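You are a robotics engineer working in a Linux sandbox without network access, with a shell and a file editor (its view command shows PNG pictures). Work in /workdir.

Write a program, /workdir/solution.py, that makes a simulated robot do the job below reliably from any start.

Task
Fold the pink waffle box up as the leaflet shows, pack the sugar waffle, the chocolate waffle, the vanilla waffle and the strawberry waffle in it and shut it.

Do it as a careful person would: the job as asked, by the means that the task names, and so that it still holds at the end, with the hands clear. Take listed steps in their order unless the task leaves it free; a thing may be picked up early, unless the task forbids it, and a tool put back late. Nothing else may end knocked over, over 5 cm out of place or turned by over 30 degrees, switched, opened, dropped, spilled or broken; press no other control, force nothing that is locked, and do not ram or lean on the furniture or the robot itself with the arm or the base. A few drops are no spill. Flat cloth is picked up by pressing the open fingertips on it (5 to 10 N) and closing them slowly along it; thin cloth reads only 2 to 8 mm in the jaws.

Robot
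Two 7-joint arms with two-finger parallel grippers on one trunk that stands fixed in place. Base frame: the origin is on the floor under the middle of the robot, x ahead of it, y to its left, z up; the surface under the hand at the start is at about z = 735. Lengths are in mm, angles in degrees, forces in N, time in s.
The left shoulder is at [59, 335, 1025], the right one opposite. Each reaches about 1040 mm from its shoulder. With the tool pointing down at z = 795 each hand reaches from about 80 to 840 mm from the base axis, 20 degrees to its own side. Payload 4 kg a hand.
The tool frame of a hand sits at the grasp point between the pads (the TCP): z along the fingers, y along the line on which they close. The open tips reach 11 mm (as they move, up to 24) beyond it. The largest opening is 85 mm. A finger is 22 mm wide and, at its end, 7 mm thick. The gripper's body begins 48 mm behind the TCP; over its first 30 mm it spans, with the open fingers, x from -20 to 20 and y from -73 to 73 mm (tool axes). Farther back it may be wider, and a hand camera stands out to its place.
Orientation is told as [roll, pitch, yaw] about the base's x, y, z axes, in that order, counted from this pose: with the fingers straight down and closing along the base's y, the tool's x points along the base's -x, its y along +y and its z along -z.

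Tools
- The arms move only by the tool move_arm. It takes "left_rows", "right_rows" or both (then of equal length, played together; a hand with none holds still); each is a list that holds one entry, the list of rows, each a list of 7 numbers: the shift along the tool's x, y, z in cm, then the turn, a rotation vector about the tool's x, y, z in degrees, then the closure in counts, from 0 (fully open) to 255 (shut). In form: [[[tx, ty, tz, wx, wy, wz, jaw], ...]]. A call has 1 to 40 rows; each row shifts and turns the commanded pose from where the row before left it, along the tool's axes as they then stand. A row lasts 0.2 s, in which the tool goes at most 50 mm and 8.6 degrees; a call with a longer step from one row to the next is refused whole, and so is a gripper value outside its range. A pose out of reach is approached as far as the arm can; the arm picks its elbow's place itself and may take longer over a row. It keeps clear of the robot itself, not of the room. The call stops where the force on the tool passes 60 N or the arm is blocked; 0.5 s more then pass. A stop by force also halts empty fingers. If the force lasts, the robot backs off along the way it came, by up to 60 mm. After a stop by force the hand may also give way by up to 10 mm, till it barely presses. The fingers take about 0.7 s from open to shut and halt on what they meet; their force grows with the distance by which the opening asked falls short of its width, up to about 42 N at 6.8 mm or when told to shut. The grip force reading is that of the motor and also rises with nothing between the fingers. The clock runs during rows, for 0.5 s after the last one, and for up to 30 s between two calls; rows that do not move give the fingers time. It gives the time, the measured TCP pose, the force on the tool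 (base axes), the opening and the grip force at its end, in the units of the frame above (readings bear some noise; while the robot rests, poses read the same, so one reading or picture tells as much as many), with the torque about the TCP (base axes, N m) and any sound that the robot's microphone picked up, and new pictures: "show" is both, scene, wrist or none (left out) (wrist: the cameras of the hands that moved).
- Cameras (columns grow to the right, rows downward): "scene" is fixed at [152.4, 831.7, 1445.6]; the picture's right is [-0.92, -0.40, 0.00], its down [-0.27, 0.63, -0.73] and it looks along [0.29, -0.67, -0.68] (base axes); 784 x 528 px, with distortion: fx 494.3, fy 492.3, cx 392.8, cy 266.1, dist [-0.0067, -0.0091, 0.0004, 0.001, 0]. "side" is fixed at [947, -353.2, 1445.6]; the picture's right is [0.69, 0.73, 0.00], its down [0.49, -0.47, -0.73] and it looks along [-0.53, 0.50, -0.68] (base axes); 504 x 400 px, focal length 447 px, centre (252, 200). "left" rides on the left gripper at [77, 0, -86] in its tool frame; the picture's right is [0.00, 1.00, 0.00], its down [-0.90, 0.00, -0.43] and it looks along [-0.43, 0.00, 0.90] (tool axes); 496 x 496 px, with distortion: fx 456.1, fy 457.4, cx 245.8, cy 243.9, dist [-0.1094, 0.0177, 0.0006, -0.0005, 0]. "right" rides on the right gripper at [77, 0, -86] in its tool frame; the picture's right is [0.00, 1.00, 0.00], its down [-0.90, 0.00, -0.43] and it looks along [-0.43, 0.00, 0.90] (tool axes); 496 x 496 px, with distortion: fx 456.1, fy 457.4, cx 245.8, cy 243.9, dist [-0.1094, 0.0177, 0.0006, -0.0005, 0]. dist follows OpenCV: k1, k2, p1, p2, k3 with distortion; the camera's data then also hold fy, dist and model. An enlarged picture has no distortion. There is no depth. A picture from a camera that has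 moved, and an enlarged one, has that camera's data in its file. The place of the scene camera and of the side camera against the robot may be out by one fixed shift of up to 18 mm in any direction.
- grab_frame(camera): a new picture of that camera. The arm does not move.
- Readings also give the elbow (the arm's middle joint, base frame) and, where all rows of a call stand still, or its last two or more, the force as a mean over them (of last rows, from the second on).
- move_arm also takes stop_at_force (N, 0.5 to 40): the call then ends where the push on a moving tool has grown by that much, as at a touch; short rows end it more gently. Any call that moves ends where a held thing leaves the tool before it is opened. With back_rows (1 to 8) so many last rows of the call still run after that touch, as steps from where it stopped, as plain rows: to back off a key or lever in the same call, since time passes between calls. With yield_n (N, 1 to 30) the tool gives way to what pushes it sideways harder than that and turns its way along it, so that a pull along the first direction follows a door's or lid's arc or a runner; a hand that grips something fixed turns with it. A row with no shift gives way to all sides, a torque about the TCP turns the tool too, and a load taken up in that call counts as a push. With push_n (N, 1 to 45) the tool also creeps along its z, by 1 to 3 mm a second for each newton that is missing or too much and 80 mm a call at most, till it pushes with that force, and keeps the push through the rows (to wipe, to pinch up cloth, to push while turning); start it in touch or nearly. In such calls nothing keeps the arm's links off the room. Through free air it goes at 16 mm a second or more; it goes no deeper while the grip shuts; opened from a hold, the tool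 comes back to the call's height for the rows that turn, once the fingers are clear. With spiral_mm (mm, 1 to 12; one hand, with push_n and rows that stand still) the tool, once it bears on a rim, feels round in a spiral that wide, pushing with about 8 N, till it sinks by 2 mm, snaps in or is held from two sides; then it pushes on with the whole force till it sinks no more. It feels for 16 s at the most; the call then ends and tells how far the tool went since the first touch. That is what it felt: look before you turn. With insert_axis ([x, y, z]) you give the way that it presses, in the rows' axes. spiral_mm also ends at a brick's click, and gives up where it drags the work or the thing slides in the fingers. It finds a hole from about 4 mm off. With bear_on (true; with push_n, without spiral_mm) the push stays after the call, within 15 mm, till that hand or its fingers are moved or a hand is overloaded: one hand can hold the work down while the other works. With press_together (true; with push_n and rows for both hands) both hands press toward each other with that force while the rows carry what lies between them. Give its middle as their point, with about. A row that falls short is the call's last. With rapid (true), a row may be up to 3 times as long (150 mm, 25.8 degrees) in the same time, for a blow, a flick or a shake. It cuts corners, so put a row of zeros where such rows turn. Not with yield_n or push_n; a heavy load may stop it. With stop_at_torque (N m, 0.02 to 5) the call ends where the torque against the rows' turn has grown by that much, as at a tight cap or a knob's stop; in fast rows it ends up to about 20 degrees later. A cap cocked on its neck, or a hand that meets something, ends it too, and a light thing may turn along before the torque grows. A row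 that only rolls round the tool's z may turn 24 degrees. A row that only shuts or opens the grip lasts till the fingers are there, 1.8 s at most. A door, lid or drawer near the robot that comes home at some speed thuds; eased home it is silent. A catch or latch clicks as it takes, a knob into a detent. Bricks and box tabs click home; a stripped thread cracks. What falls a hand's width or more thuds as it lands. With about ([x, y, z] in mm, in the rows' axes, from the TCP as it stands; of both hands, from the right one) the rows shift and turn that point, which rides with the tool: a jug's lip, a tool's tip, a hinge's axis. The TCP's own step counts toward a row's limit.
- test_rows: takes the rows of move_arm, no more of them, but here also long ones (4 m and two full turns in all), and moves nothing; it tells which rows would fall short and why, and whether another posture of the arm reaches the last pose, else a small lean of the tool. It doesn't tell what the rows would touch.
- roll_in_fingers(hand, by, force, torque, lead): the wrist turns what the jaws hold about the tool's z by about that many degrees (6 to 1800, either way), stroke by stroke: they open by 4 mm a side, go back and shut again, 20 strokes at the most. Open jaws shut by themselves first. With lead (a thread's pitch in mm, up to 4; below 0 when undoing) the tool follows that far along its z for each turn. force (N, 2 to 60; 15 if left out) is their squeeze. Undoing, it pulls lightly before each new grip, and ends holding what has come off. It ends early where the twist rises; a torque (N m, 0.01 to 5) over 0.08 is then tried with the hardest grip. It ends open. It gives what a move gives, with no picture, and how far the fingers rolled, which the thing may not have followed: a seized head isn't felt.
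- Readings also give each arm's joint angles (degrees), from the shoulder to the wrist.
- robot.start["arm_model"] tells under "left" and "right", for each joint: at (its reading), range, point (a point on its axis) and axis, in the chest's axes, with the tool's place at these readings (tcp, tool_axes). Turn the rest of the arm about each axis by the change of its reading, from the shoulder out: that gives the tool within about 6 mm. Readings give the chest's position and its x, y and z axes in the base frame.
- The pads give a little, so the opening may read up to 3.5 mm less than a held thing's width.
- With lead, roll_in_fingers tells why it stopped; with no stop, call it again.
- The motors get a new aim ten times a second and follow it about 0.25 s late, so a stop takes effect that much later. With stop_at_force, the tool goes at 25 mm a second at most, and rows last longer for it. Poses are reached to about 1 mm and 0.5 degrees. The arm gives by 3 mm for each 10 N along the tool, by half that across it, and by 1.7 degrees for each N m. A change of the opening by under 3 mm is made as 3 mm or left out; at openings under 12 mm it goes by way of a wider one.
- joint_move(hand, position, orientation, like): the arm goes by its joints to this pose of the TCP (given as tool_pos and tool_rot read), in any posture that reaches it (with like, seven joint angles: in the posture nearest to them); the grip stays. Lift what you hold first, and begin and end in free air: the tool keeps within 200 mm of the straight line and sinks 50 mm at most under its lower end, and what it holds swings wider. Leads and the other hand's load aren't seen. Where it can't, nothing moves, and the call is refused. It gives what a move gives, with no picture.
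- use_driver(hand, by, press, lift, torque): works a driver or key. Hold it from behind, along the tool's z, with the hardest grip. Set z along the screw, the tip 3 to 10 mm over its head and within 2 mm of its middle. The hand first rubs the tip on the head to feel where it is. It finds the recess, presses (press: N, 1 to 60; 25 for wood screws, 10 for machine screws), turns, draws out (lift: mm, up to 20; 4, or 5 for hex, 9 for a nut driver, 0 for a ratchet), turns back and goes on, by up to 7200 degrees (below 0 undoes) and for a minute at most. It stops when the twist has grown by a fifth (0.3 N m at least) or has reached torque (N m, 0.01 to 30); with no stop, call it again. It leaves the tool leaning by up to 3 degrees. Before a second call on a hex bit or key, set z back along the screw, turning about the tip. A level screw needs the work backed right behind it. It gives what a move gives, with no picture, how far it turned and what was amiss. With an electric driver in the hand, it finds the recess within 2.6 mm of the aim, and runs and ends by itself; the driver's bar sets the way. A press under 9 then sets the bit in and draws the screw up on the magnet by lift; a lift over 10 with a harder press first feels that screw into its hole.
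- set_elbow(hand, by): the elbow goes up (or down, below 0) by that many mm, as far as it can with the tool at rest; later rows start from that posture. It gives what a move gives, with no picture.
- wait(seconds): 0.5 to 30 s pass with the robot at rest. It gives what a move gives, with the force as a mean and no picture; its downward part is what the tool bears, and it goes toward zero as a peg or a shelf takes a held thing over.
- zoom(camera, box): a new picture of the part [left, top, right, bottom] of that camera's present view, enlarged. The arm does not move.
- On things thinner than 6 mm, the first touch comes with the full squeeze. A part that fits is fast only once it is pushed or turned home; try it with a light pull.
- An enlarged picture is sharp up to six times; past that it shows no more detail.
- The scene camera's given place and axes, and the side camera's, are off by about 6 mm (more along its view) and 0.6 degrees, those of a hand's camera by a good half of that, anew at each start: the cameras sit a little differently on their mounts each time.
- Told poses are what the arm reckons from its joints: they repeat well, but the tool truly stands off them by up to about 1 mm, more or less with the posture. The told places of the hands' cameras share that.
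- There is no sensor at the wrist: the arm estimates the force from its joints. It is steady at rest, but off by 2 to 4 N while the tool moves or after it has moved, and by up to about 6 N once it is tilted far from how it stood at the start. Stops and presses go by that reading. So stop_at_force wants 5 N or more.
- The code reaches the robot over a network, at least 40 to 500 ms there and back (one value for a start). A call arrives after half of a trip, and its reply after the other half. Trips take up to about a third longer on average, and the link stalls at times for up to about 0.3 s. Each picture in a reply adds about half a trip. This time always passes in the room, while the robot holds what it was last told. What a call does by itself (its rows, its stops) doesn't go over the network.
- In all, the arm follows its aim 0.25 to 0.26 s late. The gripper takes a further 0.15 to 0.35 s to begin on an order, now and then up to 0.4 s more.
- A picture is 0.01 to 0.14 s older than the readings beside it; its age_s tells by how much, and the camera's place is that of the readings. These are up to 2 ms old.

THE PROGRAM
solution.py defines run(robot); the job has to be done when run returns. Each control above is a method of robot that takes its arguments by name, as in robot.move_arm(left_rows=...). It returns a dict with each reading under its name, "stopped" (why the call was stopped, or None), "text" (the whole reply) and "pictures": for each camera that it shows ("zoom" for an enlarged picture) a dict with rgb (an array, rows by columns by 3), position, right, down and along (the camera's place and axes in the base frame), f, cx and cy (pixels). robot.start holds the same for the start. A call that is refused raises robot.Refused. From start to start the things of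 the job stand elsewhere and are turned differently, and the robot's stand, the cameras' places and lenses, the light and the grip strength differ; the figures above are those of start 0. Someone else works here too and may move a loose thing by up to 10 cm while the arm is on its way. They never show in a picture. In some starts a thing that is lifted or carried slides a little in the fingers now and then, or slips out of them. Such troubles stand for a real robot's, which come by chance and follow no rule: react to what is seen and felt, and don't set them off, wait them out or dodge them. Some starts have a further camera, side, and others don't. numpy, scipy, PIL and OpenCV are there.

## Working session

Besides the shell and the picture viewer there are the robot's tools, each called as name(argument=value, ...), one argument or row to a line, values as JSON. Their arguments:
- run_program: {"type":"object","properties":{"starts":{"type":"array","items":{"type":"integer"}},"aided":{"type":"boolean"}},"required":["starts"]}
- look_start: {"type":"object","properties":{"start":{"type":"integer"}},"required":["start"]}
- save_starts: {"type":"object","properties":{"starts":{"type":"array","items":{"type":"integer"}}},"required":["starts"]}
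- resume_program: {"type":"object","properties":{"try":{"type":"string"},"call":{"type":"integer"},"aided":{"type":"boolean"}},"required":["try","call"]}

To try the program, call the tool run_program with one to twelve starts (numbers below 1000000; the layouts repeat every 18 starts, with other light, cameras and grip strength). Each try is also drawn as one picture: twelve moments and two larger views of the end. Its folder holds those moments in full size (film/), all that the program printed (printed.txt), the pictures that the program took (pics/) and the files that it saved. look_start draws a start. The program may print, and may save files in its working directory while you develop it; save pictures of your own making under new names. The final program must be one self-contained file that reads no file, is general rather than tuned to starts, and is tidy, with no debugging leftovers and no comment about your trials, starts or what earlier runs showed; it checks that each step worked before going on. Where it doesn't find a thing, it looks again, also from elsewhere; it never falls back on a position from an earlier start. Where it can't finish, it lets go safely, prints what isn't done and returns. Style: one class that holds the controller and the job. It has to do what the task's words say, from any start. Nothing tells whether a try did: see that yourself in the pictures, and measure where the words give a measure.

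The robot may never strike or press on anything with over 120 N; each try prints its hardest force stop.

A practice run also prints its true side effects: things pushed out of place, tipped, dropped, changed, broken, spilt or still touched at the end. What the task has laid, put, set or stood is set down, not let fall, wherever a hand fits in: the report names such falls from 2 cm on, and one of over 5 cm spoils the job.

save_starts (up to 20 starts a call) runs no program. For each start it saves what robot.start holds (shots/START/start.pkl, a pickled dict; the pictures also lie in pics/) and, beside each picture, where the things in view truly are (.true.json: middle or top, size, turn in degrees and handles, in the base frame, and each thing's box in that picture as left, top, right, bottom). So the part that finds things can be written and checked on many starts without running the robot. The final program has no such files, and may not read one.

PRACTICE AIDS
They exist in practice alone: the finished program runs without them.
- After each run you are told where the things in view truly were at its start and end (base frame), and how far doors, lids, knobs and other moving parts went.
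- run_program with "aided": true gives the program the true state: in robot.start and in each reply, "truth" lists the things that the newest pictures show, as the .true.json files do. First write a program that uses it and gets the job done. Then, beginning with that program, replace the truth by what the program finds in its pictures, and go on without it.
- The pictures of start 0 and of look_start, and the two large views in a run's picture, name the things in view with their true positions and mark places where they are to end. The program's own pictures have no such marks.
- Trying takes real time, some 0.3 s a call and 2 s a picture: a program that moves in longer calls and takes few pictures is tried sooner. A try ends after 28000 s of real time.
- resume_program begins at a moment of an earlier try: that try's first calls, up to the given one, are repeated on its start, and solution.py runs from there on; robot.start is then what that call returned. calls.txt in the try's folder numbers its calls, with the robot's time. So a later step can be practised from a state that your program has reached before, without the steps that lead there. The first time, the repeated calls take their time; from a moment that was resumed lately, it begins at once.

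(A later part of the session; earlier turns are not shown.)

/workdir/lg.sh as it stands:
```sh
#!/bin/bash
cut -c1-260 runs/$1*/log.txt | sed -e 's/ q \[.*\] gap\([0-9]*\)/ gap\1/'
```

```bash
cd /workdir && ./lg.sh 066_start2026 | sed -e 's/lag \[[^]]*\]//' -e 's/ gap[0-9]*//' -e 's/stopped in row/row/' | grep -vE '^#[0-9]+ [0-9]+s l tip|^==|att \[-90 +0 -35\]|waffle tray|leaflet' | cut -c1-150 | sed -n 113,185p; grep -c 'sugar' runs/066_start2026/printed.txt; ./lg.sh 066_start2026 | grep -oE 'suga \[[^]]*\] top [0-9]+' | awk 'NR%6==0' | tr '\n' ';' | cut -c1-1500
```

```text
#482 977s r tip [ 45.3 -27.   46. ]  att [0 0 6] F [ 0.5  0.9 -1.5] w50.5 g1.8 
#483 979s r tip [ 44.5 -27.   25.6]  att [0 0 6] F [ 1.  2. -1.] w50.5 g1.3 
#484 980s r tip [ 44.6 -26.9  27.2]  att [0 0 6] F [ 1.2  1.9 -0.4] w58.0 g0.0 
#485 982s r tip [ 44.2 -19.1  96.6]  att [0 0 6] F [ 0.3  0.3 -1.1] w58.0 g0.0 
#486 986s r tip [  0.1 -25.5 180.9]  att [-90   0 -25] F [-0.5  0.2 -2.3] w85.2 g0.1 
   waffles vani [501.8 110.7   0.4] top 22 err [ 0.8 -0.3 -0.6  0. ] suga [505.1 176.   -0.6] top 22 err [ 0.1 -1.  -0.6  0. ] choc [408.7 180.  179.6
#488 989s r tip [  10.8 -285.3  220.8]  att [-90   0 -25] F [-0.5 -0.2 -2.7] w85.2 g0.0 
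   waffles stra [ 442.7 -187.7  106.7] top 24 err [-0.3 -1.7 -0.3  0. ]
#490 993s r tip [ -13.  -327.6   72.4]  att [-73   0   0] F [ 1.9  0.4 -0.9] w63.9 g0.1 
   waffles stra [ 443.4 -187.7  106.7] top 24 err [ 0.4 -1.7 -0.3  0. ]
#492 995s r tip [ -12.3 -328.    34.7]  att [-73   0   0] F [-0.1  0.3 -1.2] w63.9 g0.1 
   waffles stra [ 443.4 -187.4  106.7] top 24 err [ 0.4 -1.4 -0.3  0. ]
#494 999s r tip [ -12.8 -327.2   12. ]  att [-73   0   0] F [ 0.4  1.4 -0.3] w63.9 g0.0 
#495 1000s r tip [ -12.5 -327.4   10.7]  att [-73   0   0] F [ 0.6  1.5 -0.2] w56.1 g0.0 
#496 1002s r tip [ -12.3 -327.5    9.9]  att [-73   0   0] F [0.6 1.4 0.9] w48.7 g2.7 
#498 1006s r tip [ -12.7 -328.1   70.5]  att [-73   0   0] F [ 0.6 -0.5 -2.2] w48.7 g2.9 
#499 1008s r tip [-40.8 -54.8  70. ]  att [-15   0   0] F [-0.1 -0.  -0.3] w48.7 g2.7 
DROP strawberry
#500 1010s r tip [-40.5 -55.   72.4]  att [-15   0   0] F [-0.2 -0.3  0.1] w60.8 g0.0 
PRINT Trying again: a waffle has slipped out of the fingers.
#504 1016s r tip [-40.5 -55.1  75.6]  att [-15   0   0] F [-0.4 -0.3  0.1] w72.8 g0.1 
#505 1017s r tip [-40.1 -55.3  95. ]  att [-15   0   0] F [-1.1 -0.5 -0.9] w72.8 g0.0 
#516 1034s r tip [  0.1 -25.  180. ]  att [-90   0 -25] F [ 0.  -0.3 -2.1] w85.2 g0.1 
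   waffles vani [502.2 110.7 179.9] top 22 err [ 0.2 -0.3 -1.1  0. ] stra [408.6  91.    4.1] top 22 err [ 0.6  0.  -0.9  0. ] suga [505.5 176.  179.6
#518 1037s r tip [-40.6 -80.8 220.5]  att [-90   0 -25] F [-0.6 -0.4 -2. ] w85.2 g0.1 
   waffles stra [408.8  91.4   4.3] top 24 err [ 0.8  0.4 -0.7  2. ] suga [504.9 175.8  -0.3] top 24 err [-0.1 -1.2 -0.3  2. ] vani [501.9 110.8   0.4
#520 1042s r tip [-47.8 -48.6  68.4]  att [4 0 0] F [-1.  -0.8 -0.4] w61.1 g0.0 
   waffles stra [409.1  92.1   4.1] top 22 err [ 1.1  1.1 -0.9  0. ] choc [409.8 163.7 177. ] top 22 err [  0.8 -17.3  -3.    0. ] choc [471.5  95.1  
#522 1045s r tip [-46.3 -50.1  46.6]  att [4 0 1] F [-0.4 -5.  19.3] w63.9 g8.0 
   waffles stra [408.4 113.4   3. ] top 22 err [ 0.4 -0.6  0.   0. ]
PRINT Trying again: the waffle is not where it should be.
#526 1050s r tip [-47.  -48.3  37.6]  att [4 0 0] F [ 0.6  0.8 -0.9] w77.2 g0.1 
#527 1052s r tip [-47.3 -47.4  96.3]  att [4 0 0] F [ 0.9  0.9 -1.2] w76.9 g0.0 
#538 1069s r tip [  0.3 -25.3 180.1]  att [-89   1 -25] F [-1.1  0.2 -1.8] w84.9 g0.1 
   waffles stra [408.1 113.6   2.7] top 22 err [ 0.1 -0.4 -0.3  0. ] vani [502.  130.9  -0.3] top 22 err [-0.  -1.1 -0.3  0. ] suga [506.1 196.3 178.3
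#540 1072s r tip [-47.1 -96.2 220. ]  att [-89   0 -25] F [-0.1  0.6 -0.3] w84.9 g0.0 
   waffles stra [408.8 113.8   2.7] top 24 err [ 0.8 -0.2 -0.3  2. ] suga [506.1 195.8 179. ] top 24 err [ 0.1 -1.2  0.   2. ] vani [501.8 130.8  -0.3
#542 1078s r tip [-47.7 -48.2  69.4]  att [4 0 0] F [ 0.1 -0.8 -1.6] w60.8 g0.1 
   waffles stra [408.8 114.5   2.7] top 22 err [ 0.8  0.5 -0.3  0. ] choc [410.8 186.1 176.6] top 22 err [ -0.2 -16.9  -2.4   0. ] choc [470.8 116.5  
#544 1080s r tip [-47.6 -50.4  47.3]  att [3 0 1] F [ -4.  -10.7  26. ] w63.9 g12.0 
   waffles stra [408.4 123.8   2.3] top 22 err [-0.6 -4.2 -0.7  0. ] vani [482.5 124.5  90. ] top 22 err [-19.5 -20.5 -90.    0. ]
PRINT Trying again: the waffle is not where it should be.
#548 1086s r tip [-47.9 -48.2  37.8]  att [3 0 0] F [-1.  -1.  -0.8] w76.0 g0.2 
#549 1087s r tip [-47.2 -47.8  95.1]  att [3 0 0] F [ 0.4 -0.5 -2.5] w76.0 g0.0 
#560 1104s r tip [  0.9 -25.7 180. ]  att [-89   0 -25] F [-0.2 -0.3 -1.1] w85.2 g0.1 
   waffles vani [501.8 150.4   0.1] top 22 err [ 0.8 -0.6  0.1  0. ] stra [407.9 133.4   2.3] top 22 err [-0.1 -0.6 -0.7  0. ] suga [506.2 215.7 178.4
#562 1108s r tip [-46.8 -93.7 220.1]  att [-89   0 -25] F [ 0.3  0.2 -0.6] w85.2 g0.1 
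   waffles stra [408.1 133.8   2.3] top 24 err [ 0.1 -0.2 -0.7  2. ] vani [501.4 150.5   0.1] top 24 err [ 0.4 -0.5  0.1  2. ] suga [505.8 215.2 178.4
#564 1113s r tip [-47.6 -48.8  69. ]  att [3 0 0] F [ 1.1 -1.3 -1. ] w61.1 g0.0 
   waffles stra [408.4 134.4   2. ] top 22 err [ 0.4  0.4 -1.   0. ] choc [410.5 205.5 176.1] top 22 err [  0.5 -16.5  -2.9   0. ] choc [470.4 135.8  
#566 1115s r tip [-46.7 -52.   47.6]  att [3 0 1] F [-2.5 -8.8 26.6] w64.8 g12.2 
   waffles stra [407.7 152.4   2. ] top 22 err [-0.3 -0.6  0.   0. ] choc [481.5 154.6   0.4] top 12 err [ 70.5 -87.4   2.4 -10.4]
PRINT Trying again: the waffle is not where it should be.
#570 1121s r tip [-45.8 -49.   38.8]  att [3 0 0] F [ 0.  -1.2 -2. ] w77.2 g0.2 
#571 1123s r tip [-46.7 -48.3  94.9]  att [3 0 0] F [ 1.2  1.  -0.6] w76.9 g0.0 
#582 1140s r tip [  0.9 -25.2 180.7]  att [-89   1 -25] F [ 1.2 -0.4 -1.9] w84.9 g0.0 
   waffles stra [408.2 152.9   2. ] top 22 err [ 0.2 -0.1  0.   0. ] vani [502.2 168.9  -1. ] top 22 err [ 0.2 -0.1  0.   0. ] suga [506.9 234.5  -1.7
#584 1143s r tip [-46.7 -93.1 220.5]  att [-89   1 -25] F [-0.1 -0.8 -0.9] w84.9 g0.0 
   waffles vani [501.7 168.7 179. ] top 24 err [-0.3 -0.3  0.   2. ] stra [408.4 153.1   2. ] top 24 err [0.4 0.1 0.  2. ] suga [506.4 233.7 178.3] to
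#586 1148s r tip [-47.1 -49.3  69.2]  att [4 0 0] F [ 0.8  0.4 -0.2] w60.8 g0.0 
   waffles stra [409.  153.8   2. ] top 22 err [1.  0.8 0.  0. ] choc [411.4 224.8 175.7] top 22 err [  0.4 -17.2  -2.3   0. ] choc [471.1 154.5  90.7
#588 1151s r tip [-46.9 -49.9  48.2]  att [3 0 1] F [-5.2 -6.2 24.4] w63.5 g10.7 
   waffles stra [409.  153.8   2. ] top 22 err [1.  0.8 0.  0. ] choc [471.  154.8  90. ] top 22 err [ 60.  -87.2 -88.    0. ]
#590 1154s r tip [-46.4 -48.7  22.9]  att [3 0 0] F [ 0.1 -0.9  5.6] w64.8 g1.9 
#591 1156s r tip [-45.9 -48.6  22.8]  att [3 0 0] F [ 0.2 -2.1  6.9] w60.1 g2.2 
#592 1162s r tip [-45.6 -48.9  21.9]  att [3 0 0] F [ 0.6 -3.3  8.1] w54.2 g4.4 
#594 1165s r tip [-46.7 -49.   45.4]  att [3 0 0] F [-1.6  1.1 -0.1] w50.8 g0.0 
PRINT Trying again: a waffle has slipped out of the fingers.
#598 1170s r tip [-46.5 -48.9  48.1]  att [3 0 0] F [-1.5  0.8 -0.4] w61.7 g0.0 
#599 1172s r tip [-47.  -48.8  92.6]  att [3 0 0] F [-0.2 -0.  -1.1] w61.7 g0.0 
#610 1189s r tip [  0.7 -25.2 180.2]  att [-88   1 -25] F [-0.4 -0.5 -2.4] w85.2 g0.1 
   waffles vani [502.5 198.8 178.3] top 22 err [ 0.5 -0.2 -0.7  0. ] stra [409.6 181.5 178.3] top 22 err [ 0.6 -0.5  0.3  0. ] suga [507.9 264.1 177.7
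#612 1192s r tip [ -46.4 -105.6  220.4]  att [-88   1 -25] F [-0.3  0.4 -3.2] w85.2 g0.0 
0
suga [503.7 178.3 179.3] top 22;suga [504.9 178.7 179.3] top 22;suga [504.9 175.8  -0.3] top 24;suga [506.4 233.7 178.3] top 24;suga [510.5 291.  176.7] top 24;suga [508.  212.9 178. ] top 24;suga [515.3 275.2 176. ] top 24;suga [516.4 279.7 175. ] top 24;suga [520.9 296.6 173.3] top 24;suga [505.5 182.1 179.6] top 22;suga [507.4 178.1  -1.6] top 22;suga [508.8 194.8  -1.4] top 24;suga [516.5 229.1 176.7] top 22;suga [521.4 244.4 174.7] top 24;suga [525.7 254.  172.3] top 22;suga [503.  178.7   0. ] top 24;suga [504.4 173.7  -1. ] top 24;suga [513.4 205.1 175.9] top 22;suga [515.7 222.3 175.6] top 24;suga [517. 213. 174.] top 24;suga [527.5 256.5 172.6] top 24;
```

```bash
cd /workdir; ls; cat src/f_pack.py; cat src/g_job.py; cat exp_j.py
```

```text
build.py
col.py
ed.py
exp.py
exp_b.py
exp_d.py
exp_g.py
exp_h.py
exp_i.py
exp_j.py
fake.py
gr.py
gr2.py
handview.py
lay.py
lg.sh
lib.py
off.py
old
p.sh
pics
rect.py
runs
shots
solution.py
solution_baseline.py
src
src_baseline
src_v2
src_v3
src_v4
st_.py
start0
t1.py
t10.py
t11.py
t12.py
t13.py
t14.py
t15.py
t16.py
t17.py
t2.py
t20.py
t21.py
t22.py
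t23.py
t24.py
t25.py
t26.py
t3.py
t4.py
t5.py
t6.py
t7.py
t8.py
t9.py
view

    # ---------------------------------------------------------------- packing

    def look_down(self, point, height=190.0):
        """A view from the right hand's camera, straight down on a point."""
        self.travel(RIGHT, np.array([point[0], point[1] - 30.0, TABLE + height]), attitude(-90, 0, -25), FULL_OPENING)
        return self.take(RIGHT)[0]

    def seek_waffle(self, flavour, places):
        """Looks at these places, then all round the tray, till it finds a waffle; gives its pose and its top's height."""
        around = [self.tray[:2] + offset for offset in ((0, 0), (0, 180), (0, -150), (120, 0), (-80, 0))]
        for place in list(places) + around + [self.box[:2]]:
            view = self.look_down(place, 230.0)
            for pose, top, kind in self.find_waffles(view, place):
                if kind == flavour:
                    self.locate_tray([view])
                    on_tray = np.all(np.abs(within(self.tray, placed(pose, [[0, 0, 0]])[0])[:2]) < TRAY[:2])
                    flat = WAFFLE[2] + (4.0 if on_tray else CARD if self.in_box(pose, 0.0) else 0.0)
                    return pose, top if top > flat + 8.0 else flat
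        raise RuntimeError(f"the {flavour} waffle is not to be found")

    def in_box(self, pose, size=1.0):
        """Whether a waffle's corners, or with size 0 its middle, lie within the walls."""
        corners = within(self.box, placed(pose, grid([-1, 1], [-1, 1], [0]) * WAFFLE * size))
        return bool(np.all(np.abs(corners[:, :2]) < (HALF_X, HALF_Y)))

    def waffle_near(self, place, top, leeway):
        """The pose, the top and the flavour of the waffle that the right hand's camera shows this near to a place."""
        for waffle in self.find_waffles(self.take(RIGHT)[0], place, top, reach=90.0):
            if np.linalg.norm(waffle[0][:2] - place[:2]) < leeway:
                return waffle
        raise RuntimeError("the waffle is not where it should be")

    def grip(self):
        """Closes the right hand on a waffle, so that it is held lightly and steadily."""
        place, axes = self.aim[RIGHT]
        opening = GRIP_OPENING
        for _ in range(6):
            self.move(RIGHT, [(place, axes, 56.0)])
            self.move(RIGHT, [(place, axes, opening)])
            width = self.reading["right_width"]
            self.rest(0.5)
            steady, squeeze = abs(self.reading["right_width"] - width) < 1.0, self.reading["right_gripper_force"]
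            if steady and LIGHT_GRIP[0] < squeeze < LIGHT_GRIP[1]:
                self.carrying = True
                return
            opening += -0.8 if steady and squeeze <= LIGHT_GRIP[0] else 0.5
        raise RuntimeError("the fingers get no hold of the waffle")

    def pick(self, flavour, pose, top):
        """Takes a waffle by its long sides, as far down as the fingers get; gives how far their tips are below its top."""
        def grasp(tips):
            return self.tip_at(np.array([*pose[:2], TABLE + tips]), attitude(-45 + wrap(pose[2] + 45, 180)), 50.0)

        opening, bite = (61.0, 6.0) if self.in_box(pose, 0.0) else (64.0, 15.0)
        self.travel(RIGHT, *grasp(top + 45.0), opening, height=70.0)
        pose, top, kind = self.waffle_near(pose, top, 25.0)
        if kind != flavour:
            raise RuntimeError(f"the {flavour} waffle is not where it should be")
        self.move(RIGHT, [grasp(top + 20.0), grasp(top + 8.0)])
        pose, *_ = self.waffle_near(pose, top, 8.0)
        if not self.move(RIGHT, [grasp(top + 6.0), grasp(top - bite)], step=4.0, stop_at_force=7.0):
            self.shift(RIGHT, 2.0 * UP)
            bite = grasp(top)[0][2] - self.aim[RIGHT][0][2]
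            if bite < 4.0:
                raise RuntimeError(f"the fingers met something at the {flavour} waffle")
        self.grip()
        return bite

    def lay(self, flavour, bite):
        """Carries the waffle over its bed, sees how it sits in the fingers by now, and sets it down."""
        x, y, lean = BEDS[flavour]
        height = SHIFTING_HEIGHT if self.in_box((*self.aim[RIGHT][0][:2], 0.0), 0.0) else CARRYING_HEIGHT
        self.shift(RIGHT, (TABLE + height + tip_reach(50.0) - self.aim[RIGHT][0][2]) * UP, step=20.0)
        for _ in range(2):
            before = self.box
            self.travel(RIGHT, *self.tip_at(self.at(x, y, height), self.axes(0), 50.0), height=0.0)
            self.locate_box(self.take())
            if np.linalg.norm(self.box - before) < 6.0:
                break
        pose, top, _ = self.waffle_near(self.aim[RIGHT][0], height + bite, 25.0)
        x -= (pose[:2] - self.aim[RIGHT][0][:2]) @ self.along(1, 0, 0)[:2]
        down = max(LOWEST_HEIGHT, CARD + WAFFLE[2] - (top - height))
        way = [self.tip_at(self.at(x, y, tips), self.axes(0, 0, lean), 50.0) for tips in (height, down + 20.0, down)]
        self.move(RIGHT, way[:2], step=20.0)
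        self.move(RIGHT, way[2:], step=4.0, stop_at_force=7.0)
        self.carrying = False
        self.move(RIGHT, [(*self.aim[RIGHT], 58.0)])
        self.shift(RIGHT, -70.0 * self.aim[RIGHT][1][:, 2])
        self.laid.add(flavour)

    def packed(self):
        """The flavours of the waffles that lie flat in their beds."""
        view, flat = self.look_down(self.at(0, 0, 0)), CARD + WAFFLE[2]
        return {flavour for pose, top, flavour in self.find_waffles(view, self.box, flat, reach=130.0)
                if self.in_box(pose) and top < flat + 8.0 and np.linalg.norm(pose[:2] - self.at(*BEDS[flavour])[:2]) < 15.0}

    def pack(self):
        """Packs the waffles one by one. One that is moved or slips, even into the box, is looked for and taken again."""
        tries, places = dict.fromkeys(BEDS, 0), []
        for _ in range(14):
            packed = self.packed()
            left = [flavour for flavour in BEDS if flavour not in packed or (flavour not in self.laid and tries[flavour] < 4)]
            if not left:
                return
            flavour = min(left, key=lambda flavour: tries[flavour] // 3)
            tries[flavour] += 1
            self.laid.discard(flavour)
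            try:
                self.lay(flavour, self.pick(flavour, *self.seek_waffle(flavour, places)))
                places = []
            except RuntimeError as trouble:
                places = [self.aim[RIGHT][0][:2]]
                self.recover(trouble)
                self.check()
        raise RuntimeError(f"the {flavour} waffle did not get into the box")

    # ---------------------------------------------------------------- room

    def clearance(self, points):
        """For each set of points: the least distance to the leaflet's face and to the tray with its waffles."""
        leaflet, tray = within(self.leaflet, points), np.abs(within(self.tray, points))
        gaps = np.maximum(LEAFLET_SLOPE * leaflet[..., 2] - leaflet[..., 0], np.abs(leaflet[..., 1]) - LEAFLET_HALF_WIDTH - 25.0)
        return np.minimum(gaps, np.max(tray - TRAY - (6.0, 6.0, 18.0), -1)).min(-1)

    def margin(self, step, poses):
        """For each pose of the box: the room that the box and the hands have to spare in this step."""
        margin = self.clearance(placed(poses, self.box_points(floor=0.0)))
        for hand, x, y, z, yaw, lean, opening in STATIONS[step]:
            axes = attitude(yaw, 0.0, lean)
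            tcp = np.array([x, y, z]) - tip_reach(opening) * axes[:, 2]
            reach = np.linalg.norm(placed(poses, [tcp - WRIST_TO_TCP * axes[:, 2]])[:, 0] - self.shoulder[hand], axis=1)
            room = self.clearance(placed(poses, tcp + hand_corners(opening) @ axes.T))
            lever = np.linalg.norm((placed(poses, [[x, y, z]])[:, 0] - self.shoulder[hand])[:, :2], axis=1) * (z == CARD)
            margin = np.min([margin, room, reach - SHORTEST_REACH, LONGEST_REACH - reach, PRESSING_REACH - lever], 0)
        return margin

    def best_place(self, step):
        """A pose for the box that suits this step and as many of the next ones as may be, and has a free way to it."""
        stage, ideal = next(stage for stage in STAGES if step in stage[0])
        poses = np.add(ideal, grid(steps(60.0, 4.0), steps(160.0, 8.0), steps(12.0, 3.0)))
        margins = np.minimum.accumulate([self.margin(name, poses) for name in stage[stage.index(step):]])
        served = np.sum(margins > 3.0, 0)
        worth = 100.0 * served + np.minimum(margins[np.maximum(served - 1, 0), np.arange(len(poses))], 20.0)
        worth -= np.abs(poses - ideal) @ (0.1, 0.05, 0.7)
        points = self.box_points()
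        least = min(self.clearance(placed(self.box, points)), 5.0) - 2.0
        for pose in poses[np.argsort(-worth)[:500]]:
            if self.clearance(placed(np.linspace(self.box, pose, 8), points)).min() > least:
                return pose
        raise RuntimeError(f"there is no room for the step '{step}'")

    def make_room(self, step):
        """Slides the box to a better place if this step can't be done well where it lies."""
        handle = next((handle for panel, (least, *handle) in HANDLES.items() if self.angles[panel] > least), None)
        ideal = next(ideal for stage, ideal in STAGES if step in stage)
        for _ in range(2 if handle else 0):
            margin = self.margin(step, self.box[None])[0]
            askew = abs(self.box[2]) > 15.0 or self.box[0] < ideal[0] - 40.0
            if margin > 10.0 and not askew:
                return
            goal = self.best_place(step)
            no_better = margin > self.margin(step, goal[None])[0] - 6.0
            if no_better and (not askew or np.all(np.abs(goal - self.box) < (12.0, 25.0, 4.0))):
                return
            if handle[0] == LEFT:
                self.travel(RIGHT, np.array([goal[0] - 20.0, min(goal[1], self.box[1]) - 200.0, TABLE + 190.0]), attitude(-90, 0, -35))
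            self.drag(handle, goal)
            self.check()

    # ---------------------------------------------------------------- the job

    def let_go(self):
        """Frees both hands from whatever they do; a waffle that is still held is set down first."""
        if self.carrying:
            self.carrying = False
            self.shift(RIGHT, (TABLE + LOWEST_HEIGHT + tip_reach(50.0) - self.aim[RIGHT][0][2]) * UP, step=5.0, stop_at_force=7.0)
        for hand in (LEFT, RIGHT):
            if hand in self.relief:
                self.lift_off(hand)
            self.aim[hand] = self.pose(hand)
            self.move(hand, [(*self.aim[hand], min(FULL_OPENING, self.reading[hand + "_width"] + 12.0))])
            self.shift(hand, max(0.0, TABLE + 110.0 - self.aim[hand][0][2]) * UP)

    def stand_back(self):
        """Takes the hands off the box, to where their cameras look down on its body and on its lid."""
        for hand in list(self.relief):
            self.lift_off(hand)
        ways = [(LEFT, self.at(0, 230, 250), self.axes(90, 0, 25)), (RIGHT, self.at(0, -120, 235), self.axes(-90, 0, -35))]
        for hand, *pose in ways[::-1] if within(self.box, self.aim[RIGHT][0])[1] > 50.0 else ways:
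            self.travel(hand, *pose, FULL_OPENING)

    def recover(self, trouble):
        """Gets both arms free and into their usual postures after a step has gone wrong."""
        print(f"Trying again: {trouble}.")
        self.let_go()
        self.stand_back()
        for hand in (LEFT, RIGHT):
            self.swing_to(hand, *self.aim[hand])

    def check(self, expected=()):
        """Looks at the box; tells whether these creases stand within their ranges (least, usual, most)."""
        expected = dict(expected)
        self.angles.update({crease: usual for crease, (_, usual, _) in expected.items()})
        for _ in range(3):
            before = self.box
            self.stand_back()
            views = self.take()
            if self.locate_box(views, list(expected)) and np.linalg.norm(self.box - before) < 60.0:
                self.locate_neighbours(views)
                return all(least <= self.angles[crease] <= most for crease, (least, _, most) in expected.items())
        raise RuntimeError("the box is not to be made out")

    def look_round(self, aside):
        """Views of the blank from all sides, and of the tray and the leaflet beside it."""
        y = min(self.box[1] - 380.0, self.aim[LEFT][0][1] - 260.0) - aside
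        self.swing_to(RIGHT, np.array([340.0, y, TABLE + 360.0]), attitude(-10.0))
        self.swing_to(LEFT, self.at(0, 90, 320), attitude(15.0))
        views = self.take(LEFT, RIGHT)
        for x, y, yaw in ((40, 200, 180), (0, 120, 265)):
            self.travel(LEFT, self.at(x, y, 320), attitude(yaw))
            views += self.take(LEFT)
        self.stand_back()
        views += self.take()
        self.travel(RIGHT, self.at(0, -100, 260), attitude(-170.0, 0.0, -20.0))
        return views + self.take(RIGHT)

    def survey(self):
        """Finds the blank, with its lid toward the left, the tray and the leaflet, and trues the cameras on the blank."""
        views = [make_view(*item) for item in self.robot.start["pictures"].items()]
        for aside in (0.0, 80.0, 160.0):
            self.box, _ = self.search(views, "pink", self.patch(views, "pink", 300.0), 170.0, 72.0, self.box_points(), step=18.0)
            self.fit_box(views, reaches=(25.0, 12.0))
            try:
                views += self.look_round(aside)
                self.true_cameras(views)
                self.locate_neighbours(views)
                if max(map(self.on_table_colour, views)) < 0.06 and self.tray is not None and self.leaflet is not None:
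                    return
            except RuntimeError as trouble:
                print(f"Looking again: {trouble}.")
            self.mounts = {camera: np.zeros(6) for camera in self.mounts}
            self.tray = self.leaflet = None
            views = self.take()
        raise RuntimeError("the blank, the tray and the leaflet were not all found")

    def fold(self, step, action, expected):
        """Does a step till the box shows its result."""
        for _ in range(4):
            try:
                self.make_room(step)
                action()
                if self.check(expected):
                    return
            except RuntimeError as trouble:
                self.recover(trouble)
                self.check(expected)
        raise RuntimeError(f"the step '{step}' did not succeed")

    def plan(self):
        """The steps of the job: their names, what does them, and the angles at which they leave their creases."""
        square, ear, wing, rolled = (74.0, 83.0, 110.0), (55.0, 88.0, 130.0), (80.0, 90.0, 110.0), (30.0, 90.0, 150.0)
        resting = {"floor": (-10.0, 38.0, 70.0), "back wall": (-10.0, 0.0, 70.0)}
        walls = [("far wall", lambda: self.make_wall(1), {"far wall": square}),
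                 ("near wall", lambda: self.make_wall(-1), {"near wall": square})]
        if self.margin("far wall", self.box[None]) < min(0.0, self.margin("near wall", self.box[None])):
            walls.reverse()
        return walls + [
            ("back ears", lambda: self.make_ears(1), {"far back ear": ear, "near back ear": ear}),
            ("front ears", lambda: self.make_ears(-1), {"far front ear": ear, "near front ear": ear}),
            ("front wall", self.make_front, {"front wall": (82.0, 90.0, 98.0), "rim": rolled, "inner wall": rolled}),
            ("back wall", self.make_back, ON_LID),
            ("far wing", lambda: self.make_wing(1), {**resting, "far wing": wing}),
            ("near wing", lambda: self.make_wing(-1), {**resting, "near wing": wing}),
            ("flap", self.make_flap, {**resting, "flap": (45.0, 60.0, 100.0)}),
            ("setting upright", self.set_upright, ON_FLOOR),
            ("packing", self.pack, {}),
            ("lid", self.shut_lid, {"back wall": (80.0, 88.0, 100.0), "lid": (84.0, 93.0, 130.0)}),
        ]
DROPS = {'sugar': (47.5, 40.0, 0.0), 'chocolate': (-30.0, -20.0, -20.0), 'vanilla': (40.0, 5.0, -10.0), 'strawberry': (-40.0, -55.0, -15.0)}
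def script(j):
    lay = j.lay
    def dropping(fl, bite):
        if fl in DROPS:
            x, y, yaw = DROPS.pop(fl)
            j.shift(RIGHT, (TABLE + 70 + tip_reach(50.0) - j.aim[RIGHT][0][2]) * UP, step=20.0)
            j.travel(RIGHT, *j.tip_at(j.at(x, y, 70), j.axes(yaw), 50.0), height=0.0); log('DROP', fl)
            j.move(RIGHT, [(*j.aim[RIGHT], 60.0)])
        lay(fl, bite)
    j.lay = dropping
    whole(j)
```

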